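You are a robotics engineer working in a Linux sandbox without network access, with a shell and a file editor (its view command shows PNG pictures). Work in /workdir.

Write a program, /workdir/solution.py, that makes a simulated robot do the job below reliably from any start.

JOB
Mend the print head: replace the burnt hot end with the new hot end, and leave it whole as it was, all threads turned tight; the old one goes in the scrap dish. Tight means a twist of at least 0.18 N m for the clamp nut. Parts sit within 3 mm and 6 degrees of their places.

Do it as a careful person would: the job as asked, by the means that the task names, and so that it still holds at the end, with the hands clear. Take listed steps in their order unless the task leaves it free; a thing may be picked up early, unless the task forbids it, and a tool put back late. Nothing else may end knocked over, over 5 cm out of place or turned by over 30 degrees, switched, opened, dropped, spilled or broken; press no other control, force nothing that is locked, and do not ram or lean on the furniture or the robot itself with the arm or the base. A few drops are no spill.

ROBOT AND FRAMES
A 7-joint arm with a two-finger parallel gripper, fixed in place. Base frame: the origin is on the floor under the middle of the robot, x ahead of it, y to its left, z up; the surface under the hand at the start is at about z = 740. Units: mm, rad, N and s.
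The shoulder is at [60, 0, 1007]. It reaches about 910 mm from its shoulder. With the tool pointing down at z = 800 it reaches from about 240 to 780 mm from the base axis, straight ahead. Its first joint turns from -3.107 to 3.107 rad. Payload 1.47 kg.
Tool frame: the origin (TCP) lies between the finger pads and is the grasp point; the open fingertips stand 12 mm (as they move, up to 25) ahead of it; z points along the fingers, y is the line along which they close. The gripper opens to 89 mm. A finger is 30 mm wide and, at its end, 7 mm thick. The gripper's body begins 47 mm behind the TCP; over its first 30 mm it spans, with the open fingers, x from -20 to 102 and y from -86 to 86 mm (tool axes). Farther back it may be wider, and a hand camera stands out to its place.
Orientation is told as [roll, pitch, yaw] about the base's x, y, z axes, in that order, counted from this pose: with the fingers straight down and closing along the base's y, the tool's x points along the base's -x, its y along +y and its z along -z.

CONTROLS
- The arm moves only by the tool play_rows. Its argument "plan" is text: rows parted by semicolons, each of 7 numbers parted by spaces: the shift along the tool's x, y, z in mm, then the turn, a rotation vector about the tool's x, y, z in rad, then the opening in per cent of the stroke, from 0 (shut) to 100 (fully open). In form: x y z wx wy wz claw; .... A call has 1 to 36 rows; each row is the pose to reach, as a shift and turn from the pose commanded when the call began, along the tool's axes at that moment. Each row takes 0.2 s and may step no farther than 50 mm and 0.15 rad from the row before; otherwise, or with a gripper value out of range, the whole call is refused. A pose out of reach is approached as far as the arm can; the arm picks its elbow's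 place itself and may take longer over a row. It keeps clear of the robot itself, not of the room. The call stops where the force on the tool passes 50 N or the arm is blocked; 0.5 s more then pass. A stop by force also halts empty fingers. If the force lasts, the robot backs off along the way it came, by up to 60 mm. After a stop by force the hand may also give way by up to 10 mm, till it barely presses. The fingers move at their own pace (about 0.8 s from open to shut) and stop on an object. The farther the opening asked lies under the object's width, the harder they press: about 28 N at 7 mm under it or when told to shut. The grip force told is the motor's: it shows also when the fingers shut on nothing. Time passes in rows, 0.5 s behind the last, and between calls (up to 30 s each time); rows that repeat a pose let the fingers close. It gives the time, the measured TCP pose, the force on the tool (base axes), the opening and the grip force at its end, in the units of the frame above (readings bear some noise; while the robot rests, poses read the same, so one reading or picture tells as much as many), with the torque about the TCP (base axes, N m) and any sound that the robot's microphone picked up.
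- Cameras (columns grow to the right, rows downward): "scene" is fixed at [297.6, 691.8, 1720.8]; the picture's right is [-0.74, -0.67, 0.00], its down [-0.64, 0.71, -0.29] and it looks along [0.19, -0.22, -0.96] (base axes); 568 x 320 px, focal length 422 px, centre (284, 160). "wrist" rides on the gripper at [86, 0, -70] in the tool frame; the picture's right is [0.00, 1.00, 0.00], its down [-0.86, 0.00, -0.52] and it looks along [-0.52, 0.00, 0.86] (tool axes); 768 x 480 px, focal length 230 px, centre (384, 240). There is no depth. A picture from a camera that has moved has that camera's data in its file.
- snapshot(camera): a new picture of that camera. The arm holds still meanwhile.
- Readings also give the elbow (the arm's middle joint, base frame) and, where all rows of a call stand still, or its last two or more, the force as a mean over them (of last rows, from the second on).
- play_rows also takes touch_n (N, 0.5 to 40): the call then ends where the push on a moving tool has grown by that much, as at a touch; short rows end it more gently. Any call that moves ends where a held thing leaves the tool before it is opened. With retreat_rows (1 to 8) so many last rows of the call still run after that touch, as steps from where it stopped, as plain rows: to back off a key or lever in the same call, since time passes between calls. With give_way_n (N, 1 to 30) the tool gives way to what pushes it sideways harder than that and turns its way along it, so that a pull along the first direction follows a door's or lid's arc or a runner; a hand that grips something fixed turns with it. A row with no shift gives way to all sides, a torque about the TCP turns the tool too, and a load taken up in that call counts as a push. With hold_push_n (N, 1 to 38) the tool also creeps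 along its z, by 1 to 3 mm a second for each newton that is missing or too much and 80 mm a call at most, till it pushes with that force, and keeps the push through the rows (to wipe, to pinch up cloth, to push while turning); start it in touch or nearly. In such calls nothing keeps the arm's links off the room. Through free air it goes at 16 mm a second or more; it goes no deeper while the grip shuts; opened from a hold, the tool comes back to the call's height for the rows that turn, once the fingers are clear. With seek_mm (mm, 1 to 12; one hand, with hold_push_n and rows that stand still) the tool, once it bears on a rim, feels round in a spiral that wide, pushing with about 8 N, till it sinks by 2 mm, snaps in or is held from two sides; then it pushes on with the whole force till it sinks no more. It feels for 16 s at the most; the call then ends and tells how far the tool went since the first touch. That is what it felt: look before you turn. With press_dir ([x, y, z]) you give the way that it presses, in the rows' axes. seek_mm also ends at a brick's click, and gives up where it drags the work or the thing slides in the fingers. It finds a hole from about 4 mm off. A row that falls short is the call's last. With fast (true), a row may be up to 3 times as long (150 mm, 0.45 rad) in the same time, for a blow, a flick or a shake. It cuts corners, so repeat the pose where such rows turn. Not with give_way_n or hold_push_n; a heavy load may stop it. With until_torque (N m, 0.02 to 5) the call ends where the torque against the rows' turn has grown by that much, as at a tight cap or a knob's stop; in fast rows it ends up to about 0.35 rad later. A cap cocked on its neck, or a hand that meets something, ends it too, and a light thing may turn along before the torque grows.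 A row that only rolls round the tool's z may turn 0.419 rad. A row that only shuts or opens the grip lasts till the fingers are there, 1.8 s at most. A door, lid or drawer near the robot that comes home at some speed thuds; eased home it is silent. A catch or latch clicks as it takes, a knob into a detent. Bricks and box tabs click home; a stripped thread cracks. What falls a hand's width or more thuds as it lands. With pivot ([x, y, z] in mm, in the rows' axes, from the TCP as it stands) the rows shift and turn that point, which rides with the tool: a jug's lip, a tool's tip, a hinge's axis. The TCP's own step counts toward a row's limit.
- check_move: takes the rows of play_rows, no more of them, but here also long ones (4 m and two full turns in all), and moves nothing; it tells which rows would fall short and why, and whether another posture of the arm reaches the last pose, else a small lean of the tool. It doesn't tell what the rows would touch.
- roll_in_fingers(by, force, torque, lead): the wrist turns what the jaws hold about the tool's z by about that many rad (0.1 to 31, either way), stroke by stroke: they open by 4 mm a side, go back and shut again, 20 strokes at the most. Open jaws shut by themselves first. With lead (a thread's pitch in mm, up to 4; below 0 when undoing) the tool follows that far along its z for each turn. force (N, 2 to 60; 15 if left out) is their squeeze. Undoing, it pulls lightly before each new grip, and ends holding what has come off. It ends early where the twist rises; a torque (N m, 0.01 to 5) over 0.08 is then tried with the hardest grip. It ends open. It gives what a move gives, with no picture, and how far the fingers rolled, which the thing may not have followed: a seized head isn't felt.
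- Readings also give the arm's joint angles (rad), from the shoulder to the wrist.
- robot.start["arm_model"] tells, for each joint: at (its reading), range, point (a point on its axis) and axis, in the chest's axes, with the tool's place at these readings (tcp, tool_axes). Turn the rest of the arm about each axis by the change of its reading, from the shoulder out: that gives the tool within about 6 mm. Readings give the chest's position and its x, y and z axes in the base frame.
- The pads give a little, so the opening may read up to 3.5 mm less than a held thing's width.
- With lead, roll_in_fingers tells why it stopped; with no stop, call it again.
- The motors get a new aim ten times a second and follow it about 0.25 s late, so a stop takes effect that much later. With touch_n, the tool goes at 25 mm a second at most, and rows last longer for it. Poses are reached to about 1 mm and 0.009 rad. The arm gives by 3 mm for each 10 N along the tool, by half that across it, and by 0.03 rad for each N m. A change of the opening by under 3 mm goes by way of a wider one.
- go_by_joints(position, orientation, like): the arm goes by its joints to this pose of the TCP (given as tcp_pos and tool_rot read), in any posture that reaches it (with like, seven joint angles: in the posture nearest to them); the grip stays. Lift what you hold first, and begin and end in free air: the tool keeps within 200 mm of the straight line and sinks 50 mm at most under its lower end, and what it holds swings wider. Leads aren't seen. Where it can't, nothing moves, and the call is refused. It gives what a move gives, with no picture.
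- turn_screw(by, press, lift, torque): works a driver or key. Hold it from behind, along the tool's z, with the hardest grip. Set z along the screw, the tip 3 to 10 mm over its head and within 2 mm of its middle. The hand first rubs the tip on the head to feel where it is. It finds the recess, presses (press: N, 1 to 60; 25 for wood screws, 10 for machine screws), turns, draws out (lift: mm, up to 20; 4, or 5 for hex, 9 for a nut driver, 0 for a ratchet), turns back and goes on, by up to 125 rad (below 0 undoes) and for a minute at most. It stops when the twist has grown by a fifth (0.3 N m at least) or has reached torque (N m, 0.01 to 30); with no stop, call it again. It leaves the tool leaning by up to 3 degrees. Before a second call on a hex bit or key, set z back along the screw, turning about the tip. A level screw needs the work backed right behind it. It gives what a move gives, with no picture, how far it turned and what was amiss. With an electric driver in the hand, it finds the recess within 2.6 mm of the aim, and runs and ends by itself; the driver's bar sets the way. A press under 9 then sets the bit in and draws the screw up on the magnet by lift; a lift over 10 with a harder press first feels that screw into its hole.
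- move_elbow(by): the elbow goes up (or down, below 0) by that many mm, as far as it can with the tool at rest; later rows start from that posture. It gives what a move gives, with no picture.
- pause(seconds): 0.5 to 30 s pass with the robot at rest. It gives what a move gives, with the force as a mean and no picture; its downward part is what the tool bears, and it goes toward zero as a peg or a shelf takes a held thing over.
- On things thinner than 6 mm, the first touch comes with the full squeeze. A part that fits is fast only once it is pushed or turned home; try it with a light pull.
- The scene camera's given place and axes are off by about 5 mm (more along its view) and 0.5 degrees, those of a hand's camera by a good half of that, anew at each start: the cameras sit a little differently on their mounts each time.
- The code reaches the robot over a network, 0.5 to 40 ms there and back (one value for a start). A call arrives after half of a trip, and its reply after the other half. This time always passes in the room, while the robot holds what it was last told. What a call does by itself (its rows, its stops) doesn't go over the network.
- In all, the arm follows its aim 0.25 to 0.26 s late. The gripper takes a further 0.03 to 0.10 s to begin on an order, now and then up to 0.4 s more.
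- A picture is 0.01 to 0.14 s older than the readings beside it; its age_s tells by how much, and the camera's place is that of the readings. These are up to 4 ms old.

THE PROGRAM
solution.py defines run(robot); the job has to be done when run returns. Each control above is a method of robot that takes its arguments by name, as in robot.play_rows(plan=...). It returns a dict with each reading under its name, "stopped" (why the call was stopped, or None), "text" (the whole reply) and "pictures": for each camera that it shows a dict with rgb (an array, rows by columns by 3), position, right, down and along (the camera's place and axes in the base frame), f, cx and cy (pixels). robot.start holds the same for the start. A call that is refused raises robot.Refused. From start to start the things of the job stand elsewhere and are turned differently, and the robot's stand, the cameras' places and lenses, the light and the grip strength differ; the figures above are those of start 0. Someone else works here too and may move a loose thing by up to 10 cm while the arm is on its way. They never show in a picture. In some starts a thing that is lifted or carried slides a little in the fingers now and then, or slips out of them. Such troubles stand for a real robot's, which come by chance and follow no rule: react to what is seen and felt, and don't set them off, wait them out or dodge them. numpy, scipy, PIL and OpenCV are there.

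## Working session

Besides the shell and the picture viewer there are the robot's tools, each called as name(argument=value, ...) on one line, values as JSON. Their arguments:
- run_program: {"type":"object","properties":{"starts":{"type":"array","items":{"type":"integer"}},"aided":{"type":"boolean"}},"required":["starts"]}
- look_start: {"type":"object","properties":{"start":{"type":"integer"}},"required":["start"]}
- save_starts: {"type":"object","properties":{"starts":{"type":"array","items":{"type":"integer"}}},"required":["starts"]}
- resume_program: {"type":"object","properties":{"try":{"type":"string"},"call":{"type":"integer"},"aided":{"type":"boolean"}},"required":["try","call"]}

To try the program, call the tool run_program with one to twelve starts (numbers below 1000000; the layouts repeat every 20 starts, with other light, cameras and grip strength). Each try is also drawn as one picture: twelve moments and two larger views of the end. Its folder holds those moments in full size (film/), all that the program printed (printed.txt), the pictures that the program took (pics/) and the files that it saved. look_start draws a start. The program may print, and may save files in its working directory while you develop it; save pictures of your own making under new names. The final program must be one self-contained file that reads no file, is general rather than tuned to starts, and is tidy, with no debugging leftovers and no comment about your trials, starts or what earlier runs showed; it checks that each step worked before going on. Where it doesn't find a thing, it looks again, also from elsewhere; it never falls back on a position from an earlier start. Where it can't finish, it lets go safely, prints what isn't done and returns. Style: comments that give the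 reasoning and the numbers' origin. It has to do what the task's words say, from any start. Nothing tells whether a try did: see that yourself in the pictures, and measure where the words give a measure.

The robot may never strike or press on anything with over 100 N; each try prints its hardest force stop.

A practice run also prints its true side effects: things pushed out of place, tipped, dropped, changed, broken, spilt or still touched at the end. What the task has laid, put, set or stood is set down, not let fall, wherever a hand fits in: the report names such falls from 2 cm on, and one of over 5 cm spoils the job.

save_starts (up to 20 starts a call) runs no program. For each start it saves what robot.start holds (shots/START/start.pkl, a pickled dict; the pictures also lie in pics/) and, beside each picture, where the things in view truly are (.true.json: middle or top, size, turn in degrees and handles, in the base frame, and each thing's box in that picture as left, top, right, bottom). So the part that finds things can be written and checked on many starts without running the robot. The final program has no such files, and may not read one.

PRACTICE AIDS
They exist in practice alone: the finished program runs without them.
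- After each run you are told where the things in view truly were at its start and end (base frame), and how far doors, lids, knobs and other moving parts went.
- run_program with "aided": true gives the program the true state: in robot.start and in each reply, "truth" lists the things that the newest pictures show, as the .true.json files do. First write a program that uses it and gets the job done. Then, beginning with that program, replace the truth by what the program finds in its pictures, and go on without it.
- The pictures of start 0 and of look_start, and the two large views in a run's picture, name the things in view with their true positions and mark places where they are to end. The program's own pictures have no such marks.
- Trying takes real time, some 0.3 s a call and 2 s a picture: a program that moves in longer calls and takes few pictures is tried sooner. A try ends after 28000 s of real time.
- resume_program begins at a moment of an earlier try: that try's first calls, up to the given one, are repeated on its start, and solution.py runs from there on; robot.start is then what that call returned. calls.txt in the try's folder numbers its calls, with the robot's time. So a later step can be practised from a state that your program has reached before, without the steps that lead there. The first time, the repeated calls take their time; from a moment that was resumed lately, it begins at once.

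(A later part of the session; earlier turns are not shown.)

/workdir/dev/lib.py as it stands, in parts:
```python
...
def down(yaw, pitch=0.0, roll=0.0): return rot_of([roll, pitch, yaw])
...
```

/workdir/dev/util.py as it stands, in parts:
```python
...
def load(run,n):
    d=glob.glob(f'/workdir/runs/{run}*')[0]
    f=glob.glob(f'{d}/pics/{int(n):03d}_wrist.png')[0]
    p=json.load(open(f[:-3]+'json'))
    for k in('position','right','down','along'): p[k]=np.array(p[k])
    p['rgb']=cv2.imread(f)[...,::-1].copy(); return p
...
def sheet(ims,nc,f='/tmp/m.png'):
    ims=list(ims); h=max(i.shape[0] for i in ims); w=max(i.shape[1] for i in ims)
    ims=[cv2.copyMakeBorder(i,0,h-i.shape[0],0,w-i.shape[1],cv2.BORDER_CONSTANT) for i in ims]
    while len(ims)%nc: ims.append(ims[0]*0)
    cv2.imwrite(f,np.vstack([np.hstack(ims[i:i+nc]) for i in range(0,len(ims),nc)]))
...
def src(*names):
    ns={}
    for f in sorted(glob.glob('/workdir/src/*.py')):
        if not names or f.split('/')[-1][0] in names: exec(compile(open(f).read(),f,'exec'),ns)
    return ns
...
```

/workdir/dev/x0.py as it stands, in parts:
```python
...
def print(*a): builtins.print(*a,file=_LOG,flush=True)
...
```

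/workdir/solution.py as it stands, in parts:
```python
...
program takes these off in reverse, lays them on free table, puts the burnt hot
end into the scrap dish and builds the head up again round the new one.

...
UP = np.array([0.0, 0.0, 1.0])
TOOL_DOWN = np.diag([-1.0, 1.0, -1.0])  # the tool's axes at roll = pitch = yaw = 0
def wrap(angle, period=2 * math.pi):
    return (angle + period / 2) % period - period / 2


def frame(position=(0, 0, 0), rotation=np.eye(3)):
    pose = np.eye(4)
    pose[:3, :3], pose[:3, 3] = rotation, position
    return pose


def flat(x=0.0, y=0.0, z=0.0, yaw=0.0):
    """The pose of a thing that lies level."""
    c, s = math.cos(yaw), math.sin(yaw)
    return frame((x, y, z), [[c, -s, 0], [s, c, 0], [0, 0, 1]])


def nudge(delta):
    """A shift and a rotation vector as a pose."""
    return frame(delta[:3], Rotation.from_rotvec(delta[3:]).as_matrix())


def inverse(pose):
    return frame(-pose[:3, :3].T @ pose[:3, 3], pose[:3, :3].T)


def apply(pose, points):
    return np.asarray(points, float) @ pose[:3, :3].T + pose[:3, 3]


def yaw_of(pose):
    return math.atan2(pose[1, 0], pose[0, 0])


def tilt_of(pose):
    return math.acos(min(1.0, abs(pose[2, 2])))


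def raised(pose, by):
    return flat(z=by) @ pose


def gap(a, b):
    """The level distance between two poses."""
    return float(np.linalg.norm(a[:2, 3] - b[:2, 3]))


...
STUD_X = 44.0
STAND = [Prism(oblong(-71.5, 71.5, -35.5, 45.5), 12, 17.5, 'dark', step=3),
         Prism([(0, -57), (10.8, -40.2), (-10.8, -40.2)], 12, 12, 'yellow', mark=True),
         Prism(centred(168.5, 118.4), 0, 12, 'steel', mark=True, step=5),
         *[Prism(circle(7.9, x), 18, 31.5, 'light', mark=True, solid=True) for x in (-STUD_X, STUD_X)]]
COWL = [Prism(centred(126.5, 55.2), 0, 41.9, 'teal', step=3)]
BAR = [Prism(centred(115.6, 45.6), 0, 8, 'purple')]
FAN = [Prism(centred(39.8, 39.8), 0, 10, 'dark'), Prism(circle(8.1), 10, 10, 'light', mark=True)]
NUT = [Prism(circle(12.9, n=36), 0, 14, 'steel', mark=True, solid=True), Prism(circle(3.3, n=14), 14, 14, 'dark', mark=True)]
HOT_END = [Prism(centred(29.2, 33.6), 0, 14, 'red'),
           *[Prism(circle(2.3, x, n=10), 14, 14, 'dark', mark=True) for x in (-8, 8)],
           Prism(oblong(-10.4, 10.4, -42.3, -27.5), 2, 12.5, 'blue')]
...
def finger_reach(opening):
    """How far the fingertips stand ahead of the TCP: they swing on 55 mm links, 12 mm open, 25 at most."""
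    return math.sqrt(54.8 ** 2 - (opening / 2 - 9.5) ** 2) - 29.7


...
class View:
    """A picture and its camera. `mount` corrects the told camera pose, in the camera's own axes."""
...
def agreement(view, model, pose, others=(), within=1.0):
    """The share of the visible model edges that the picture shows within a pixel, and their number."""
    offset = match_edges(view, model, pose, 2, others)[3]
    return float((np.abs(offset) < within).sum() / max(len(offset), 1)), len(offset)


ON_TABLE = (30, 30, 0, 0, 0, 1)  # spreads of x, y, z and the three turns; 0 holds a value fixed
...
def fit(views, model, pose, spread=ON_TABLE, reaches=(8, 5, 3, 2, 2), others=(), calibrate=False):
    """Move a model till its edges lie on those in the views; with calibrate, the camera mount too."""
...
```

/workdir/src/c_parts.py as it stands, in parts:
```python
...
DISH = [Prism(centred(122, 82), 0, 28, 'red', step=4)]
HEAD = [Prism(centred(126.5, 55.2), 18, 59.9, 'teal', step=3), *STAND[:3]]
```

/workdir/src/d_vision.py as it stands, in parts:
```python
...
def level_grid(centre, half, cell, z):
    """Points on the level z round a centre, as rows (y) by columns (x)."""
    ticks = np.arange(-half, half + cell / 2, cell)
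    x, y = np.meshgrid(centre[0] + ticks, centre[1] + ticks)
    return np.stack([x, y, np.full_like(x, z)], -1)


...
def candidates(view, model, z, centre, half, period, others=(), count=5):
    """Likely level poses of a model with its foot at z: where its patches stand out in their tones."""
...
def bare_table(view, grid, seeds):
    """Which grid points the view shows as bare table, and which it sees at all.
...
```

```bash
cd /workdir && cat > dev/t6.py <<'E'
import json,pickle,numpy as np,math
np.set_printoptions(precision=1,suppress=True,linewidth=150)
for i in range(20):
    s=pickle.load(open(f'/workdir/shots/{i}/start.pkl','rb'))
    if i==0: print(s.keys()); print(json.dumps(s['arm_model'],default=lambda a:np.round(a,3).tolist()))
    T={}
    for c in('scene','wrist'):
        for t in json.load(open(f'/workdir/shots/{i}/pics/000_{c}.true.json'))['things']: T[t['name']]=t
    sh=np.array(s['arm_model']['joints'][0]['point'] if 'joints' in s['arm_model'] else [60,0,0])[:2]+np.array(s['chest position'][:2])
    line=f'{i:2d} sh {sh}'
    for n in('print head stand','new hot end','dish'):
        p=np.array(T[n].get('centre',T[n].get('top'))[:2]); y=math.radians(T[n]['yaw'])
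        if n=='new hot end': p=p+10*np.array([-math.sin(y),math.cos(y)])
        d=p-sh; az=math.atan2(d[1],d[0])
        line+=f' | {n[:5]} r {np.linalg.norm(d):4.0f} az {math.degrees(az):4.0f} rel {(T[n]["yaw"]-math.degrees(az)+180)%360-180:5.0f}'
        L=T.get('print head leaflet')
        if L:
            ly=math.radians(L['yaw']); q=p-np.array(L['centre'][:2]); 
            line+=f' L({q@[math.cos(ly),math.sin(ly)]:4.0f},{-(q@[-math.sin(ly),math.cos(ly)])-96:4.0f})'
    print(line)
E
python3 dev/t6.py
```

```text
dict_keys(['stopped', 'text', 't', 'tcp_pos', 'tool_rot', 'contact_force', 'ft_torque', 'opening', 'grasp_force', 'joint angles', 'elbow', 'chest position', 'chest axes', 'pictures', 'arm_model'])
{"at": [1.55422, 0.03264, 0.00227, 1.72439, -0.00017, 1.3844, -1.58511], "range": [[-3.05433, 3.05433], [-2.02458, 2.05949], [-3.05433, 3.05433], [-0.05236, 3.15905], [-3.05433, 3.05433], [-1.65806, 3.10669], [-3.05433, 3.05433]], "point": [[60.0, 0.0, 0.0], [60.0, 0.0, 0.0], [60.2, 9.6, 292.8], [60.9, 62.0, 291.1], [65.9, 412.9, 303.8], [65.9, 412.9, 303.8], [67.0, 488.9, 206.8]], "axis": [[0.0, 0.0, 1.0], [-0.9999, 0.0165, 0.0], [0.0005, 0.0327, 0.9995], [-0.9999, 0.0142, 0.0001], [0.0139, 0.9826, -0.1852], [-0.9999, 0.0142, -0.0001], [0.0001, 0.0, -1.0]], "slides": [false, false, false, false, false, false, false], "tcp": [67.0, 488.9, 57.0], "tool_axes": [[-1.0, -0.0002, -0.0001], [-0.0002, 1.0, 0.0], [0.0001, 0.0, -1.0]]}
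 0 sh [60.  0.] | print r  621 az   52 rel  -153 | new h r  824 az   44 rel   152 | dish r  521 az   34 rel  -165
 1 sh [60.  -0.1] | print r  467 az    2 rel  -128 L(  37, 233) | new h r  563 az   32 rel  -154 L(-248, 217) | dish r  628 az   -3 rel   -84 L(  85,  74)
 2 sh [59.9 -0.1] | print r  547 az   -8 rel   -91 | new h r  525 az   27 rel    48 | dish r  732 az   -3 rel   -85
 3 sh [59.9  0. ] | print r  579 az    6 rel  -104 | new h r  416 az   -5 rel   -98 | dish r  543 az  -20 rel   -82
 4 sh [59.8  0.2] | print r  563 az   44 rel  -100 | new h r  709 az   52 rel    77 | dish r  651 az   25 rel   -95
 5 sh [60.  0.] | print r  701 az   20 rel  -106 | new h r  680 az   33 rel   158 | dish r  581 az    1 rel   -75
 6 sh [60.1  0. ] | print r  515 az    5 rel   -70 | new h r  733 az   25 rel   146 | dish r  687 az   -1 rel  -102
 7 sh [60.   0.2] | print r  453 az   18 rel   -90 | new h r  627 az    8 rel  -168 | dish r  526 az  -10 rel   -54
 8 sh [60.  -0.2] | print r  650 az    9 rel  -135 | new h r  464 az    7 rel   130 | dish r  680 az   -9 rel   -94
 9 sh [60.1  0.1] | print r  483 az    6 rel   -71 | new h r  554 az   23 rel  -178 | dish r  562 az  -14 rel   -78
10 sh [60.1  0. ] | print r  545 az   21 rel   -94 | new h r  825 az   30 rel   -64 | dish r  666 az    4 rel   -97
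11 sh [59.9  0. ] | print r  431 az   16 rel   -96 | new h r  581 az   10 rel   -96 | dish r  625 az   -1 rel   -74
12 sh [60.  0.] | print r  482 az   10 rel   -97 | new h r  611 az   39 rel  -123 | dish r  631 az    4 rel   -99
13 sh [60.  0.] | print r  608 az   23 rel  -122 | new h r  668 az   38 rel    35 | dish r  742 az    9 rel   -85
14 sh [60.1  0. ] | print r  646 az   31 rel  -174 | new h r  627 az   17 rel    75 | dish r  588 az    3 rel  -111
15 sh [60.  0.] | print r  487 az   11 rel  -132 | new h r  538 az   30 rel   -84 | dish r  605 az  -18 rel   -92
16 sh [59.8  0. ] | print r  514 az   10 rel   -69 | new h r  735 az   25 rel  -127 | dish r  675 az    5 rel  -107
17 sh [60.1 -0.1] | print r  680 az   14 rel  -103 | new h r  531 az   23 rel   -84 | dish r  710 az   -6 rel   -50
18 sh [59.9 -0.1] | print r  636 az   19 rel  -128 | new h r  447 az   20 rel   134 | dish r  624 az   -9 rel  -113
19 sh [59.8  0. ] | print r  547 az   10 rel  -136 | new h r  708 az   35 rel   -23 | dish r  731 az    9 rel   -73
```

```bash
cd /workdir && ls runs/004_start1 && sed -n 1,45p runs/004_start1/calls.txt | cut -c1-260; grep -n -i "pop\|lift" runs/004_start1/printed.txt | cut -c1-250 | head -20; tail -5 runs/012_start1/calls.txt | cut -c1-200; grep -n "roll_in" runs/012_start1/calls.txt | cut -c1-200
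```

```text
calls.txt
film
film.png
pics
printed.txt
solution.py
1 3.4 s go_by_joints
2 5.3 s play_rows
3 9.1 s play_rows
4 10.4 s play_rows
5 13.4 s play_rows
6 14.8 s play_rows
7 17.3 s play_rows
8 18.7 s play_rows
9 21.1 s play_rows
10 22.4 s play_rows
11 24.9 s play_rows
12 26.0 s play_rows
13 27.7 s play_rows
14 29.0 s play_rows
15 29.9 s play_rows
16 30.9 s play_rows
17 30.9 s snapshot
18 32.6 s play_rows
19 34.3 s play_rows
20 36.2 s play_rows
21 36.3 s snapshot
22 38.2 s play_rows
23 39.5 s play_rows
24 41.2 s play_rows
25 42.3 s play_rows
26 43.2 s play_rows
27 43.3 s snapshot
28 44.9 s play_rows
29 45.6 s play_rows
30 45.6 s snapshot
31 48.7 s play_rows
32 48.7 s snapshot
33 51.7 s play_rows
34 54.6 s play_rows
35 54.7 s snapshot
30:lift5 t 34.3 p [528.1, 12.5, 799.4] rot [0.0, 0.0, -2.199] F [-1.3, 1.0, -0.1] T [0.03, 0.02, 0.12] open 55.5 gf 28.1 stop None q [0.175, 0.265, -0.147, 2.244, 0.065, 0.635, -0.962]
38:heard: pop
39:lift t 36.2 p [526.7, 13.4, 860.1] rot [0.002, -0.002, -2.203] F [-0.1, 0.7, -0.1] T [0.0, 0.01, 0.0] open 55.5 gf 27.9 stop None q [0.18, 0.136, -0.154, 2.208, 0.026, 0.799, -0.929]
494 1217.0 s play_rows
495 1218.3 s play_rows
496 1220.1 s play_rows
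497 1220.1 s snapshot
498 1220.2 s snapshot
59:59 139.4 s roll_in_fingers
61:61 200.1 s roll_in_fingers
63:63 261.6 s roll_in_fingers
65:65 280.5 s roll_in_fingers
81:81 357.8 s roll_in_fingers
83:83 429.7 s roll_in_fingers
85:85 473.0 s roll_in_fingers
374:374 960.9 s roll_in_fingers
435:435 1090.2 s roll_in_fingers
```

```bash
cd /workdir && python3 - <<'E'
import sys; sys.path.insert(0,'dev')
from util import *
import glob
fs=sorted(glob.glob('runs/009*/pics/*_wrist.png')); print([f[-13:-10] for f in fs])
ims=[]
for n in (158,160,162):
    try:
        p=load('009',n); ims.append(cv2.resize(p['rgb'][...,::-1],None,fx=0.8,fy=0.8))
    except Exception as e: print(n,e)
for i in (0,10):
    m=cv2.imread(f'shots/{i}/pics/000_scene.png'); ims.append(m)
sheet(ims,2)
E
```

```text
['111', '113', '119', '123', '125', '132', '140', '144', '146', '153', '161', '164', '166', '169', '171', '174', '176', '179', '181', '188', '190', '193', '196']
158 list index out of range
160 list index out of range
162 list index out of range
```

```bash
cd /workdir && sed -n 20,42p runs/004_start1/printed.txt | cut -c1-220; python3 - <<'E'
import sys; sys.path.insert(0,'dev')
from util import *
ims=[]
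for n in (188,190,193,111):
    p=load('009',n); ims.append(p['rgb'][100:420,150:620,::-1])
for i in (0,10):
    m=cv2.imread(f'shots/{i}/pics/000_scene.png'); ims.append(m)
sheet(ims,2)
E
```

```text
at t 30.9 p [527.1, 12.1, 794.5] rot [0.003, -0.002, -2.194] F [-0.4, 0.1, -0.2] T [0.0, -0.03, -0.01] open 75.5 gf 0.1 stop None q [0.175, 0.274, -0.147, 2.253, 0.063, 0.616, -0.965]
grip t 32.6 p [526.3, 12.7, 794.6] rot [0.002, -0.002, -2.194] F [-2.7, 0.6, 1.0] T [-0.03, -0.03, -0.03] open 55.5 gf 27.4 stop None q [0.175, 0.272, -0.147, 2.251, 0.063, 0.62, -0.965]
t: 32.6
tcp_pos: [526.3, 12.7, 794.6]
tool_rot: [0.002, -0.002, -2.194]
contact_force: [-2.7, 0.6, 1.0]
mean force: [-1.95, 0.53, 0.9]
ft_torque: [-0.03, -0.03, -0.03]
opening: 55.5
grasp_force: 27.4
lift5 t 34.3 p [528.1, 12.5, 799.4] rot [0.0, 0.0, -2.199] F [-1.3, 1.0, -0.1] T [0.03, 0.02, 0.12] open 55.5 gf 28.1 stop None q [0.175, 0.265, -0.147, 2.244, 0.065, 0.635, -0.962]
t: 34.3
tcp_pos: [528.1, 12.5, 799.4]
tool_rot: [0.0, 0.0, -2.199]
contact_force: [-1.3, 1.0, -0.1]
ft_torque: [0.03, 0.02, 0.12]
opening: 55.5
grasp_force: 28.1
heard: pop
lift t 36.2 p [526.7, 13.4, 860.1] rot [0.002, -0.002, -2.203] F [-0.1, 0.7, -0.1] T [0.0, 0.01, 0.0] open 55.5 gf 27.9 stop None q [0.18, 0.136, -0.154, 2.208, 0.026, 0.799, -0.929]
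   TR print head stand [527.0, 13.0, 765.0] [170.0, 120.0, 51.0] -126.0 0 [740.0, 791.0] 
   TR new hot end [529.0, 304.0, 747.0] [30.0, 79.0, 14.0] -122.0 0 [740.0, 754.0] 
   TR clamp bar [527.0, 13.0, 780.0] [116.0, 46.0, 16.0] -126.0 0 [772.0, 788.0] 
```

View /tmp/m.png

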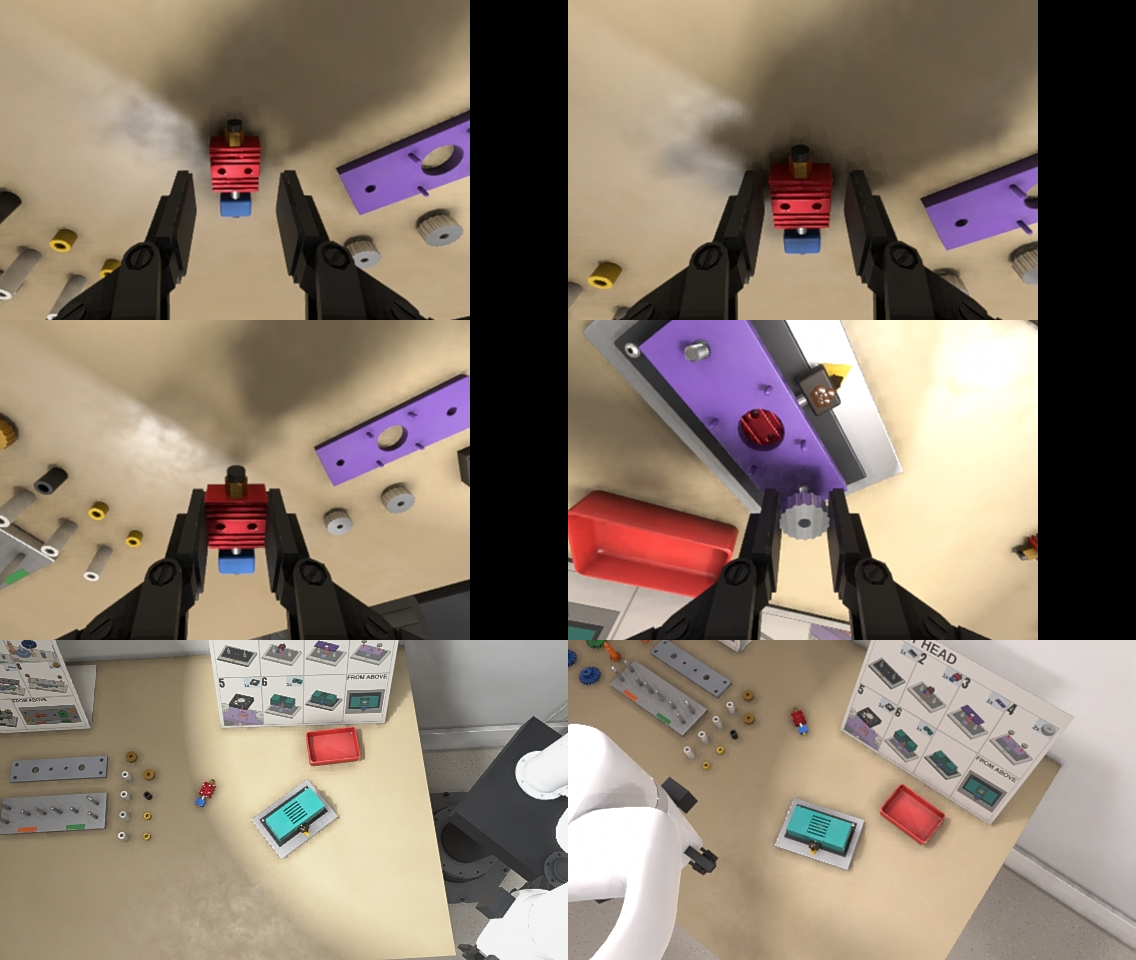

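```bash
cd /workdir && cat > src/e_hand.py <<'E'

# --------------------------------------------------------------------- motion

FULL_OPEN = 88.9  # the gripper's opening at 100 per cent
WRIST_SWING = 2.8  # the last joint ends at 3.05 either way


def tool_pose(position, yaw):
    """The tool with its fingers straight down."""
    return frame(position, flat(yaw=yaw)[:3, :3] @ TOOL_DOWN)


def yaw_and_lean(pose):
    """A tool's attitude as a yaw and, after that, a rotation vector about a level axis."""
    turn = Rotation.from_matrix(pose[:3, :3] @ TOOL_DOWN)
    yaw = wrap(2 * math.atan2(*turn.as_quat()[2:]))
    return yaw, (Rotation.from_euler('z', -yaw) * turn).as_rotvec()


class Hand:
    """Moves the tool to poses in the base frame.

    Rows count from the commanded pose, which is never told. It is kept here as
    `aim`, since each reading scatters round it by about half a millimetre.
    """

    def __init__(self, robot):
        self.robot = robot
        self.mount = np.eye(4)
        self.resync(robot.start)
        self.asked = self.opening
        arm = robot.start['arm_model']
        shoulder, elbow, wrist = np.array(arm['point'], float)[[1, 3, 5]]
        self.shoulder = robot.start['chest position'] + shoulder @ np.array(robot.start['chest axes'])
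        self.arm_length = np.linalg.norm(elbow - shoulder) + np.linalg.norm(wrist - elbow)
        to_tcp = np.array(arm['tool_axes']) @ (arm['tcp'] - wrist)
        self.wrist_aside, self.wrist_behind = math.hypot(*to_tcp[:2]), to_tcp[2]

    def azimuth(self, pose):
        return math.atan2(pose[1, 3] - self.shoulder[1], pose[0, 3] - self.shoulder[0])

    def wrist_angle(self, pose):
        """The last joint's angle at this tool pose, with the elbow up."""
        return wrap(self.azimuth(pose) - yaw_and_lean(pose)[0] - math.pi)

    def upright(self, position, wrist_angle):
        return tool_pose(position, self.azimuth(frame(position)) - math.pi - wrist_angle)

    def slack(self, pose):
        """How many mm short of full stretch the arm is at this tool pose."""
        x, y, z = (pose[:3, 3] - self.shoulder) @ pose[:3, :3]
        return self.arm_length - math.hypot(math.hypot(x, y) - self.wrist_aside, z - self.wrist_behind)

    def pulled_in(self, pose):
        """The pose, brought towards the robot as far as the arm needs."""
        azimuth = self.azimuth(pose)
        for _ in range(300):
            if self.slack(pose) > 6:
                break
            pose = flat(-2 * math.cos(azimuth), -2 * math.sin(azimuth)) @ pose
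        return pose

    def read(self, reply):
        self.reply = reply
        self.pose = frame(reply['tcp_pos'],
                          Rotation.from_euler('xyz', reply['tool_rot']).as_matrix() @ TOOL_DOWN)
        self.opening = reply['opening']
        self.force = np.array(reply.get('mean force', reply['contact_force']), float)
        self.wrist = reply['joint angles'][-1]
        return reply

    def resync(self, reply):
        """After a call that steers by itself: the aim is the reading plus what the arm gives under load."""
        self.read(reply)
        self.aim, self.doubt = self.pose.copy(), 1.0
        if np.linalg.norm(self.force) > 2:
            self.aim[:3, 3] -= self.force * [0.15, 0.15, 0.3]
        return reply

    def play(self, poses, opening=None, **options):
        """One play_rows call through these poses, with one opening for all or one for each."""
        openings = np.broadcast_to(self.asked if opening is None else opening, len(poses))
        self.asked = float(openings[-1])
        rows, last = [], np.zeros(3)
        for pose, width in zip(poses, openings):
            step = inverse(self.aim) @ pose
            turn = Rotation.from_matrix(step[:3, :3]).as_rotvec()
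            if np.linalg.norm(turn - last) > math.pi:  # count on past half a turn
                turn *= 1 - 2 * math.pi / np.linalg.norm(turn)
            last = turn
            rows.append([*step[:3, 3], *turn, min(100.0, 100 * width / FULL_OPEN)])
        reply = self.robot.play_rows(
            plan='; '.join(' '.join(f'{v:.4f}' for v in row) for row in rows), **options)
        self.read(reply)
        off = self.pose[:3, 3] - poses[-1][:3, 3]
        loaded = np.linalg.norm(self.force) > 2
        if reply['stopped'] or 'hold_push_n' in options or (np.linalg.norm(off) > 3 and not loaded):
            return self.resync(reply)
        way = np.linalg.norm(poses[-1][:3, 3] - self.aim[:3, 3])
        self.aim = poses[-1].copy()
        if not loaded and way > 3:
            # A running mean of free arrivals. `doubt` is the aim's variance over a reading's;
            # it grows with the way, since rows follow the tool's not quite known axes.
            self.doubt += 0.05 + (way / 80) ** 2
            gain = self.doubt / (self.doubt + 1)
            self.doubt *= 1 - gain
            turn = Rotation.from_matrix(self.pose[:3, :3] @ self.aim[:3, :3].T).as_rotvec()
            self.aim[:3, 3] += gain * off
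            self.aim[:3, :3] = Rotation.from_rotvec(0.4 * turn).as_matrix() @ self.aim[:3, :3]
        return reply

    def line(self, start, end, step):
        """Poses from start to end, at most step mm and 0.14 rad apart, turning the way the wrist allows."""
        (yaw, lean), (end_yaw, end_lean) = yaw_and_lean(start), yaw_and_lean(end)
        turn = wrap(end_yaw - yaw)
        wrist = self.wrist + wrap(self.azimuth(end) - self.azimuth(self.aim)) - turn
        if abs(turn) > 0.1:
            turn += wrist - wrap(wrist)
        shift = end[:3, 3] - start[:3, 3]
        n = max(1, math.ceil(np.linalg.norm(shift) / step),
                math.ceil(math.hypot(turn, np.linalg.norm(end_lean - lean)) / 0.14))
        return [frame(start[:3, 3] + shift * s, flat(yaw=yaw + turn * s)[:3, :3]
                      @ Rotation.from_rotvec(lean + (end_lean - lean) * s).as_matrix() @ TOOL_DOWN)
                for s in np.arange(1, n + 1) / n]

    def follow(self, poses, opening=None, **options):
        """Play any number of poses, 20 to a call: that is less than half a turn."""
        openings = np.broadcast_to(self.asked if opening is None else opening, len(poses))
        for first in range(0, len(poses), 20):
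            reply = self.play(poses[first:first + 20], openings[first:first + 20], **options)
            if reply['stopped']:
                break
        return reply

    def go(self, target, step=20.0, **options):
        return self.follow(self.line(self.aim, target, step), **options)

    def fly(self, target, level, opening=None):
        """Rise to the level, then cross to above the target; the fingers move only on the way across."""
        level = max(level, self.aim[2, 3], target[2, 3])
        up, over = (self.pulled_in(raised(pose, level - pose[2, 3])) for pose in (self.aim, target))
        rise = self.line(self.aim, up, 25) if level > self.aim[2, 3] + 2 else []
        across = self.line(up, over, 45)
        return self.follow(rise + across, [self.asked] * len(rise)
                           + [self.asked if opening is None else opening] * len(across))

    def grip(self, opening):
        return self.play([self.aim], opening)

    def look(self):
        picture = self.robot.snapshot(camera='wrist')['pictures']['wrist']
        return View(picture, self.mount, self.pose, self.opening)
E
cat > src/f_job.py <<'E'

# -------------------------------------------------------------------- the job

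TABLE_Z = 740.0  # from the robot's description
CARRY = 110.0  # the TCP's height in flight: the head is 60 high, and a held cowl hangs 38 below the TCP
LOOKOUT = 320.0  # clear of the leaflets, which stand 265 high
SURE = 0.6  # the share of its edges that a thing must show to count as seen
THREAD = 5.8  # a nut's height over its seat where the thread begins, at 1 mm a turn
TWIST = 0.28  # N m: 0.18 is asked, and the wrist's torque reading scatters by about 0.05


class Stuck(Exception):
    """The job can't go on."""


class Mishap(Exception):
    """A step went wrong in a way that beginning it again may mend."""


class Thing:
    """Something to be found. It looks the same again after turning by `period` (0: it is round)."""

    def __init__(self, name, model, period):
        self.name, self.model, self.period = name, model, period
        self.pose = None  # where it was last seen
        self.fitted = False


class Part(Thing):
    """A part of the head.

    seat: its pose in the stand's frame. entry: its height over the seat where
    it first meets its pins. width, turn, tip: the fingers' opening on it, the
    tool's yaw from its own, and the fingertips' height over its foot.
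    room: the radius of table that it and the fingers need.
    """

    def __init__(self, name, model, period, seat, entry, width, turn, tip, room, fitted=True):
        super().__init__(name, model, period)
        self.seat, self.entry, self.width, self.turn, self.tip, self.room = seat, entry, width, turn, tip, room
        self.fitted = fitted
        self.height = model[0].top


class Job:
    def __init__(self, robot):
        self.robot, self.hand = robot, Hand(robot)
        self.table = TABLE_Z
        half = math.pi
        self.stand, self.dish = Thing('stand', STAND, 2 * half), Thing('scrap dish', DISH, half)
        # The cowl must rise 36 to clear the nuts inside it.
        self.cowl = Part('cowl', COWL, half, flat(z=18), 36, 56, 0, 16, 82)
        self.fan = Part('fan', FAN, half / 2, flat(z=40), 8, 40, 0, 2, 50)
        self.nuts = [Part(f'{name} nut', NUT, 0, flat(x, z=40), 11, 26, 0, 3, 42)
                     for name, x in (('first', -STUD_X), ('second', STUD_X))]
        self.bar = Part('clamp bar', BAR, half, flat(z=32), 19, 46, 0, 2, 76)
        # With the fingertips any lower on a hot end, the knuckles would meet the studs.
        self.burnt, self.new = (
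            Part(f'{name} hot end', HOT_END, 2 * half, flat(z=18), 9, 30, -half / 2, 7.5, 65, name == 'burnt')
            for name in ('burnt', 'new'))
        self.things = [self.stand, self.dish, self.cowl, self.fan, *self.nuts, self.bar, self.burnt, self.new]
        self.held = None  # the part in the fingers
        self.grasp = None  # its pose in the tool's frame
        self.grid = self.free = None  # a map of the bare table round the stand

    # ---------------------------------------------------------------- looking

    def place_of(self, thing):
        if thing is self.held:
            return self.hand.pose @ self.grasp
        return self.stand.pose @ thing.seat if thing.fitted else thing.pose

    def others(self, thing):
        """All else whose place is known, as things that may hide it."""
        return [(other.model, self.place_of(other)) for other in self.things
                if other is not thing and other is not self.dish and self.place_of(other) is not None]

    def measure(self, view, thing, guess, spread=ON_TABLE):
        """The thing's pose near the guess, or None if the view doesn't show it there."""
        others = self.others(thing)
        pose = fit([view], thing.model, guess, spread, others=others)
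        share, count = agreement(view, thing.model, pose, others)
        return pose if share >= SURE and count >= 12 else None

    def survey(self):
        """Find the head, true up the hand camera on it, and map the table."""
        hand = self.hand
        # The start's elbow may be swung aside; with it up, wrist_angle holds.
        high = hand.pulled_in(hand.upright([*hand.pose[:2, 3], self.table + LOOKOUT], -math.pi / 2))
        view = View(self.robot.start['pictures']['wrist'], hand.mount, hand.pose, hand.opening)
        hand.resync(self.robot.go_by_joints(
            position=high[:3, 3].tolist(), orientation=[0.0, 0.0, yaw_and_lean(high)[0]],
            like=[hand.azimuth(high), 0.2, 0.0, 1.5, 0.0, 1.3, -math.pi / 2]))
        for lookout in self.lookouts():
            head = self.spot_head(view)
            if head is not None and self.study_head(head):
                return
            view = self.look_from(lookout)
        raise Stuck('the print head is nowhere to be seen')

    def lookouts(self):
        """High poses from which, taken together, the camera sees all that the arm can reach."""
        for azimuth in (0.2, 0.9, -0.5):
            for wrist_angle in (-math.pi / 2, math.pi / 2):
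                position = self.hand.shoulder + 520 * np.array([math.cos(azimuth), math.sin(azimuth), 0])
                yield self.hand.upright([*position[:2], self.table + LOOKOUT], wrist_angle)

    def spot_head(self, view):
        best, most = None, 0.35
        for cowl in candidates(view, COWL, self.table + 18, view.pose[:2, 3], 650, math.pi, count=4):
            for turn in (0, math.pi):
                pose = fit([view], HEAD, cowl @ flat(z=-18, yaw=turn), reaches=(6, 4, 3, 2))
                share, count = agreement(view, HEAD, pose)
                if share > most and count > 60:
                    best, most = pose, share
        return best

    def study_head(self, head):
        """Look at the head from all round. False if it isn't there or moves meanwhile."""
        hand, views = self.hand, []
        # Two views from high up, 150 to either side: a drawing on the leaflet can't pass in both.
        # Then three close ones. Turns, shifts and heights together tell the camera's mount.
        for height, wrist_angle, aside in ((LOOKOUT, -1.57, 150), (LOOKOUT, 1.57, 150), (CARRY + 20, 1.57, 0),
                                           (CARRY + 20, 0.0, -30), (CARRY + 20, -1.57, 30)):
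            pose = hand.upright(head[:3, 3] + height * UP, wrist_angle) @ flat(aside)
            view = self.look_from(pose, FULL_OPEN)
            fits = [fit([view], HEAD, head @ flat(yaw=turn), reaches=(12, 8, 5, 3, 2, 2))
                    for turn in ((0,) if len(views) > 2 else (0, math.pi))]
            seen = max(fits, key=lambda pose: agreement(view, HEAD, pose, within=1.5)[0])
            if agreement(view, HEAD, seen, within=1.5)[0] < 0.45 or gap(seen, head) > 25:
                return False
            head = seen
            views.append(view)
        head = fit(views, HEAD, head, reaches=(10, 8, 5, 3, 2, 2), calibrate=True)
        if min(agreement(view, HEAD, head)[0] for view in views) < SURE:
            return False
        hand.mount = inverse(views[0].told) @ views[0].pose
        self.stand.pose = head
        self.grid = level_grid(head[:2, 3], 440, 4, self.table)
        self.free = np.zeros(self.grid.shape[:2], bool)
        for view in views[:2]:
            self.map_table(view)
        for thing in (self.dish, self.new):
            if not any(self.pick_out(view, thing, head, 440) for view in views[:2]):
                self.search(thing)
        return True

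    def map_table(self, view):
        """Enter what this view shows of the table; the ring round the stand tells what table looks like."""
        distance = np.linalg.norm(self.grid[..., :2] - self.stand.pose[:2, 3], axis=-1)
        bare, seen = bare_table(view, self.grid, (distance > 105) & (distance < 150))
        self.free[seen] = bare[seen]

    def bare_share(self, pose, inner, outer):
        """How much of a ring round this pose is bare table."""
        distance = np.linalg.norm(self.grid[..., :2] - pose[:2, 3], axis=-1)
        ring = (distance >= inner) & (distance < outer)
        return self.free[ring].mean() if ring.any() else 0.0

    def pick_out(self, view, thing, centre, half):
        """Seek the thing on the table within this view; true if it is found."""
        others = self.others(thing)
        size = np.abs(np.vstack([prism.outline for prism in thing.model])).max()
        best, most = None, SURE
        for guess in candidates(view, thing.model, self.table, centre[:2, 3], half, thing.period, others, 8):
            # The leaflet's drawings have no table round them, and a twin's place is taken.
            if self.bare_share(guess, size + 10, size + 40) < 0.25 or any(
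                    model is thing.model and gap(pose, guess) < 20 for model, pose in others):
                continue
            pose = fit([view], thing.model, guess, reaches=(6, 4, 3, 2), others=others)
            share, count = agreement(view, thing.model, pose, others)
            if share > most and count >= 12:
                best, most = pose, share
        if best is not None:
            if thing.pose is not None and thing.period:  # of its like turns, the one it had before
                turn = yaw_of(thing.pose) - yaw_of(best)
                best = best @ flat(yaw=turn - wrap(turn, thing.period))
            thing.pose = best
        return best is not None

    def search(self, thing):
        """Look for a thing from three sides of where it was last seen, then from all the lookouts."""
        near = [] if thing.pose is None else [
            self.hand.upright([*thing.pose[:2, 3], self.table + 200], wrist_angle) @ flat(40)
            for wrist_angle in (-1.57, 0.0, 1.57)]
        for count, pose in enumerate([*near, *self.lookouts()]):
            view = self.look_from(pose, FULL_OPEN)
            self.map_table(view)
            if self.pick_out(view, thing, *((thing.pose, 200) if count < len(near) else (view.pose, 440))):
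                return
        raise Stuck(f'the {thing.name} is nowhere to be seen')

    def locate(self, thing, viewpoint, opening):
        """Measure a thing from viewpoint(), wherever it has got to. Returns that close view."""
        base = self.stand if thing.fitted else thing
        for _ in range(4):
            view = self.look_from(viewpoint(), opening())
            pose = self.measure(view, base, base.pose)
            if pose is None:
                self.search(base)
                continue
            shift, base.pose = gap(pose, base.pose), pose
            if shift < 12:
                return view
        raise Stuck(f'the {base.name} is never where it was just seen')

    # ----------------------------------------------------------------- moving

    def check_hold(self):
        if self.held and self.hand.opening < self.pinched - 6:
            part, self.held = self.held, None
            below = self.hand.pose @ self.grasp
            part.pose = flat(*below[:2, 3], self.table, yaw_of(below))
            raise Mishap(f'the {part.name} slipped out of the fingers')

    def feel(self, target, step=5.0, touch=4.0):
        """Go straight to the target, ready to stop; true if something was touched on the way."""
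        stopped = self.hand.go(target, step, touch_n=touch)['stopped']
        self.check_hold()
        return bool(stopped)

    def fly(self, target, opening=None):
        """Go up, across and down to a pose in free air."""
        hand, target = self.hand, self.hand.pulled_in(target)
        turn = Rotation.from_matrix(target[:3, :3] @ hand.aim[:3, :3].T).magnitude()
        if gap(hand.aim, target) > 12 or turn > 0.2 or opening not in (None, hand.asked):
            stopped = hand.fly(target, self.table + CARRY, opening)['stopped']
            self.check_hold()
            if stopped:
                raise Mishap(f'the arm was stopped in flight: {stopped}')
        if target[2, 3] > min(self.table + CARRY - 10, hand.aim[2, 3]):
            hand.go(target, 35)
            self.check_hold()
        elif self.feel(target):
            raise Mishap('something is in the way')

    def look_from(self, pose, opening=None):
        self.fly(pose, opening)
        return self.hand.look()

    def let_go(self, part):
        """Open round the part and rise till the fingertips are clear of it."""
        hand = self.hand
        hand.grip(min(FULL_OPEN, self.pinched + 14))
        self.held = None
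        hand.go(raised(hand.aim, part.height - part.tip + 20), 10)

    # ------------------------------------------------------------- picking up

    def upright_grip(self, part):
        """The tool's pose for a grip that also serves at the part's seat, or None if the arm has none."""
        hand, pose, seat = self.hand, self.place_of(part), self.stand.pose @ part.seat
        lift = part.tip + finger_reach(part.width)
        if not part.period:
            # A nut on its stud is held 5.8 higher: there the fingers turn above the fan's pins.
            grips = [hand.upright(pose[:3, 3] + (lift + THREAD * part.fitted) * UP, -math.pi / 2)]
        else:
            grips = []
            for turn in (part.turn, part.turn + math.pi):
                here, there = (tool_pose(p[:3, 3] + lift * UP, yaw_of(p) + turn) for p in (pose, seat))
                if max(abs(hand.wrist_angle(here)), abs(hand.wrist_angle(there))) < WRIST_SWING:
                    grips.append(here)
        grips = [grip for grip in grips if hand.slack(grip) > (1 if part.fitted else 8)]
        return grips[0] if grips else None

    def leaning_grip(self, part):
        """The tool's pose and the opening for a part that lies too far off or awkwardly turned.

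        Leaning outwards about the line along which the fingers close adds reach
        and keeps both fingertips level, so that line must lie roughly across the
        way to the robot. The part may be 0.4 askew, as the pads square it; else it
        is taken by its ends.
        """
        hand, pose = self.hand, part.pose
        outwards = hand.azimuth(pose) + math.pi  # the yaw that points the tool's x away from the robot
        askew = wrap(yaw_of(pose) + part.turn - outwards, math.pi) if part.period else 0.0
        centre, width = pose[:3, 3], part.width
        if part.model is HOT_END and abs(askew) > 0.95:
            centre, width = apply(pose, [0, -10, 0]), 79  # from the nozzle to the tube's end
            askew = wrap(askew + math.pi / 2, math.pi)
        elif hand.slack(tool_pose(centre + 30 * UP, 0)) < 8:
            askew -= np.clip(askew, -0.4, 0.4)
        for lean in np.arange(0, 0.85, 0.02):
            # The fingers' lowest corner, 15 from their middle, goes 2 over the table. The more
            # they lean, the nearer to the part's middle it must be for the pads to cover that.
            corner = tool_pose(centre + 2 * UP, outwards + askew) @ flat(-15 * max(0, 1 - lean / 0.65))
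            grip = corner @ nudge([0, 0, 0, 0, lean, 0]) @ flat(15, z=-finger_reach(width))
            if min(hand.slack(grip), hand.slack(raised(grip, 40))) > 8:
                return grip, width
        raise Stuck(f'the {part.name} lies out of reach')

    def grip_for(self, part):
        """The tool's pose, the part's width there, the opening to come with, and whether it is a final grip."""
        grip = self.upright_grip(part)
        if grip is not None:
            return grip, part.width, part.width + 14, True
        if part.fitted:
            raise Stuck(f'the {part.name} is out of reach')
        grip, width = self.leaning_grip(part)
        return grip, width, min(FULL_OPEN, width + 30), False

    def take_hold(self, part):
        """Find the part and shut the fingers on it. True if that grip serves to fit it."""
        hand = self.hand
        view = self.locate(part, lambda: raised(self.grip_for(part)[0], part.height - part.tip + 22),
                           lambda: self.grip_for(part)[2])
        if part.fitted and self.measure(view, part, self.place_of(part)) is None:
            raise Mishap(f'the {part.name} is not to be seen on the head')
        grip, width, opening, final = self.grip_for(part)
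        if opening != hand.asked:
            hand.grip(opening)
        hand.go(raised(grip, part.height - part.tip + 8), 10)
        if self.feel(grip) and hand.pose[2, 3] > grip[2, 3] + 3:
            raise Mishap(f'the fingers met something beside the {part.name}')
        hand.grip(max(0, width - 12))
        if abs(hand.opening - width + 0.5) > 3.5:
            hand.grip(opening)
            raise Mishap(f'the fingers did not get the {part.name}')
        pose = self.place_of(part)
        if not part.fitted:  # the pads have squared and centred it
            square = wrap(yaw_and_lean(hand.pose)[0] - yaw_of(pose) - part.turn, math.pi / 2)
            pose = self.measure(hand.look(), part, pose @ flat(yaw=square * bool(part.period)))
            if pose is None or (final and gap(pose, hand.pose) > 4):
                hand.grip(opening)
                raise Mishap(f'the {part.name} sits badly in the fingers')
        self.grasp, self.pinched = inverse(hand.pose) @ pose, hand.opening
        return final

    def pick_up(self, part):
        """End with the part lifted clear, in a grip that serves to fit it."""
        hand = self.hand
        for _ in range(3):
            if self.take_hold(part):
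                break
            self.held = part
            self.park(part, turn=0.5)
        else:
            raise Stuck(f'the {part.name} can not be brought into a good grip')
        if part.fitted:
            if part in self.nuts:
                self.unscrew(part)
            self.held, part.fitted = part, False
            hand.go(raised(hand.aim, part.entry + 6), 5)
            self.check_hold()
        self.held = part

    # ----------------------------------------------------------- setting down

    def free_spot(self, part):
        """The middle of a bare patch of table for this part, near the stand and in easy reach."""
        free = self.free.copy()
        for other in self.things:
            if other is not part and other.pose is not None and not other.fitted:
                local = apply(inverse(other.pose), self.grid)[..., :2]
                outlines = np.vstack([prism.outline for prism in other.model])
                free &= ((local < outlines.min(0) - 12) | (local > outlines.max(0) + 12)).any(-1)
        room = 4 * ndimage.distance_transform_edt(np.pad(free, 1))[1:-1, 1:-1]
        reach = np.linalg.norm(self.grid[..., :2] - self.hand.shoulder[:2], axis=-1)
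        cost = np.linalg.norm(self.grid[..., :2] - self.stand.pose[:2, 3], axis=-1) + 0.3 * np.abs(reach - 450)
        cost[(room < part.room) | (reach < 270) | (reach > 660)] = np.inf
        if not np.isfinite(cost.min()):
            raise Stuck(f'there is no free table for the {part.name}')
        return self.grid.reshape(-1, 3)[cost.argmin()]

    def set_down(self, goal):
        """Lower the held part onto the goal till it touches. Returns how much higher than that it is."""
        tool = goal @ inverse(self.grasp)
        if not self.feel(raised(tool, 10)):
            self.feel(raised(tool, -5), 2, 3)
        return (self.hand.pose @ self.grasp)[2, 3] - goal[2, 3]

    def park(self, part, turn=0.0):
        """Set the held part down on free table."""
        hand = self.hand
        for _ in range(4):
            spot = self.free_spot(part)
            # The wrist keeps its angle, short of its ends, but for the turn asked.
            wrist = np.clip(hand.wrist, -2.2, 2.2) + turn
            swing = hand.azimuth(frame(spot)) - hand.azimuth(hand.pose) + hand.wrist - wrist
            goal = flat(*spot, yaw_of(self.place_of(part)) + swing)
            tool = goal @ inverse(self.grasp)
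            self.fly(raised(tool, self.table + CARRY - tool[2, 3]))
            self.fly(raised(tool, 45))
            if -3 < self.set_down(goal) < 9:
                self.let_go(part)
                part.pose = goal
                return
            # It met something, or no table: strike that patch off the map.
            self.free &= np.linalg.norm(self.grid - spot, axis=-1) > part.room
        raise Stuck(f'the {part.name} can not be set down')

    def take_off(self, part):
        self.pick_up(part)
        self.park(part)
        pose = self.measure(self.hand.look(), part, part.pose)
        if pose is None:
            self.search(part)
        else:
            part.pose = pose

    def dish_pose(self):
        """The tool's pose that lays the held hot end along the middle of the dish's floor, 4 over the table."""
        hand, options = self.hand, []
        for turn in (0, math.pi):
            # The hot end's middle lies 10 from its holes, towards the nozzle.
            goal = self.dish.pose @ flat(z=4, yaw=math.pi / 2 + turn) @ flat(y=10)
            tool = goal @ inverse(self.grasp)
            if abs(hand.wrist_angle(tool)) < WRIST_SWING:
                # The camera stands out by 100: better over bare table than towards a leaflet.
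                options.append((self.bare_share(tool @ flat(110), 0, 80), turn, goal))
        goal = max(options)[2]
        # A far dish is reached by leaning outwards about the hot end's far edge.
        azimuth = hand.azimuth(goal)
        pivot = flat(*goal[:3, 3], azimuth) @ flat(-15)
        for lean in np.arange(0, 0.4, 0.02):
            leaning = pivot @ nudge([0, 0, 0, 0, -lean, 0]) @ inverse(pivot) @ goal
            if hand.slack(raised(leaning @ inverse(self.grasp), 40)) > 6:
                return leaning
        raise Stuck('the scrap dish is out of reach')

    def scrap(self):
        """Move the burnt hot end from the head into the dish."""
        part, dish, hand = self.burnt, self.dish, self.hand
        if self.dish_moved:
            self.locate(dish, lambda: hand.upright(dish.pose[:3, 3] + 170 * UP, -1.57), lambda: FULL_OPEN)
        self.pick_up(part)
        tool = self.dish_pose() @ inverse(self.grasp)
        view = self.look_from(raised(tool, self.table + CARRY - tool[2, 3]))
        pose = self.measure(view, dish, dish.pose)
        if pose is not None:
            dish.pose = pose
        elif not self.pick_out(view, dish, dish.pose, 150):
            self.dish_moved = True
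            raise Mishap('the scrap dish is not where it was')
        goal = self.dish_pose()
        self.fly(raised(goal @ inverse(self.grasp), 40))
        if self.set_down(goal) > 10:
            self.dish_moved = True
            raise Mishap('the burnt hot end does not go down into the dish')
        part.pose = self.place_of(part)
        self.let_go(part)

    dish_moved = False

    # ---------------------------------------------------------------- fitting

    def seat_pose(self, part):
        """The tool's pose that puts the held part into its seat."""
        seat = self.stand.pose @ part.seat
        if part.period:
            return seat @ inverse(self.grasp)
        tool = self.hand.upright(seat[:3, 3], -math.pi / 2)
        return flat(*seat[:3, 3], yaw_of(tool @ self.grasp)) @ inverse(self.grasp)

    def height_over_seat(self, part):
        return self.place_of(part)[2, 3] - (self.stand.pose @ part.seat)[2, 3]

    def check_view(self, part):
        """Measure the stand afresh, and see that the held part hasn't slid."""
        view = self.hand.look()
        stand = self.measure(view, self.stand, self.stand.pose)
        if stand is None:
            self.stand_moved = True
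            raise Mishap('the stand is not where it was')
        self.stand.pose = stand
        expected = self.place_of(part)
        seen = self.measure(view, part, expected)
        if seen is None or gap(seen, expected) > 1.3:
            raise Mishap(f'the {part.name} has slid in the fingers')

    stand_moved = False

    def insert(self, part, depth):
        """Bring the held part down over its pins, to `depth` over its seat.

        The arm lands within about 0.5 mm, which is about the play of the pins:
        so a miss is simply tried again, and after that the tool feels round.
        """
        hand = self.hand
        self.fly(raised(self.seat_pose(part), part.entry + 6))
        for attempt in range(8):
            self.check_view(part)
            aside = flat(*(0.7 * (attempt > 2) * np.array([math.cos(2.4 * attempt), math.sin(2.4 * attempt)])))
            tool = aside @ self.seat_pose(part)
            self.feel(raised(tool, part.entry + 3))
            self.feel(raised(tool, depth - 4), 1.5, 6)
            height = self.height_over_seat(part)
            # Feeling round could take a nut down beside its stud.
            if height > depth + 1.5 and attempt >= 2 and part.period:
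                hand.play([hand.aim] * 3, hold_push_n=10, seek_mm=3)
                self.check_hold()
                height = self.height_over_seat(part)
            if height < depth + 1.5:
                return
            hand.go(raised(hand.pose, part.entry + 6 - height), 4)
            self.check_hold()
        raise Mishap(f'the {part.name} does not go onto its pins')

    def put_on(self, part):
        hand = self.hand
        if self.stand_moved:
            self.locate(self.stand, lambda: hand.upright(self.stand.pose[:3, 3] + 130 * UP, -1.57),
                        lambda: FULL_OPEN)
            self.stand_moved = False
        self.pick_up(part)
        if part in self.nuts:
            self.insert(part, THREAD)
            self.held, part.fitted = None, True
            self.screw_on(part)
        else:
            self.insert(part, 0)
            # Press it home with 10 N: the arm gives 3 mm for that.
            hand.play([raised(hand.aim, -3)] * 3 + [hand.aim])
            part.fitted = True
        self.let_go(part)
        view = hand.look()
        stand = self.measure(view, self.stand, self.stand.pose)
        if stand is not None:
            self.stand.pose = stand
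        seen = self.measure(view, part, self.place_of(part))
        if seen is None or gap(seen, self.place_of(part)) > 2:
            raise Stuck(f'the {part.name} does not sit in its place')

    # ---------------------------------------------------------------- threads

    def stroke(self, way, press, regrip=True):
        """Turn the nut as far as the wrist goes (way 1: on, -1: off), bearing down by `press` mm.

        With regrip the fingers first open and go back. Returns the angle turned.
        """
        hand, poses, openings = self.hand, [], []
        start = hand.aim.copy()
        start[2, 3] = self.nut_level
        first, last = (-way * WRIST_SWING - hand.wrist) * regrip, way * WRIST_SWING - hand.wrist

        def add(angles, down, opening):
            poses.extend(start @ flat(z=down, yaw=angle) for angle in angles)
            openings.extend([opening] * len(angles))

        def between(a, b):  # a row that only rolls may turn 0.419
            return np.linspace(a, b, math.ceil(abs(b - a) / 0.41) + 1)[1:]

        if regrip:
            poses.append(hand.aim)
            openings.append(34)
            add([0, *between(0, first), first], 0, 34)
            add([first], 0, 0)
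        add([first, *between(first, last)], press, 0)
        if hand.play(poses, openings)['stopped'] or abs(hand.opening - 26) > 4:
            raise Mishap('the fingers lost the nut while turning it')
        return abs(last - first)

    def unscrew(self, nut):
        """Turn the nut in the fingers off its thread."""
        hand = self.hand
        self.nut_level = hand.aim[2, 3]
        # Bearing down keeps the loose stand from turning along as the nut breaks free.
        turned = self.stroke(-1, 2.5, regrip=False)
        while turned < 2 * math.pi * (nut.entry + 1):
            turned += self.stroke(-1, 0)
            if turned > 2 * math.pi * (THREAD + 1.2):
                level = hand.aim.copy()
                if not self.feel(raised(level, 4), 1, 4) and hand.force[2] > -3:
                    self.grasp = inverse(hand.pose) @ flat(*hand.pose[:2, 3], self.nut_level + 4 - nut.tip - finger_reach(nut.width))
                    return
                hand.go(level)
        raise Stuck(f'the {nut.name} does not come off')

    def screw_on(self, nut):
        hand = self.hand
        self.nut_level = hand.pose[2, 3]
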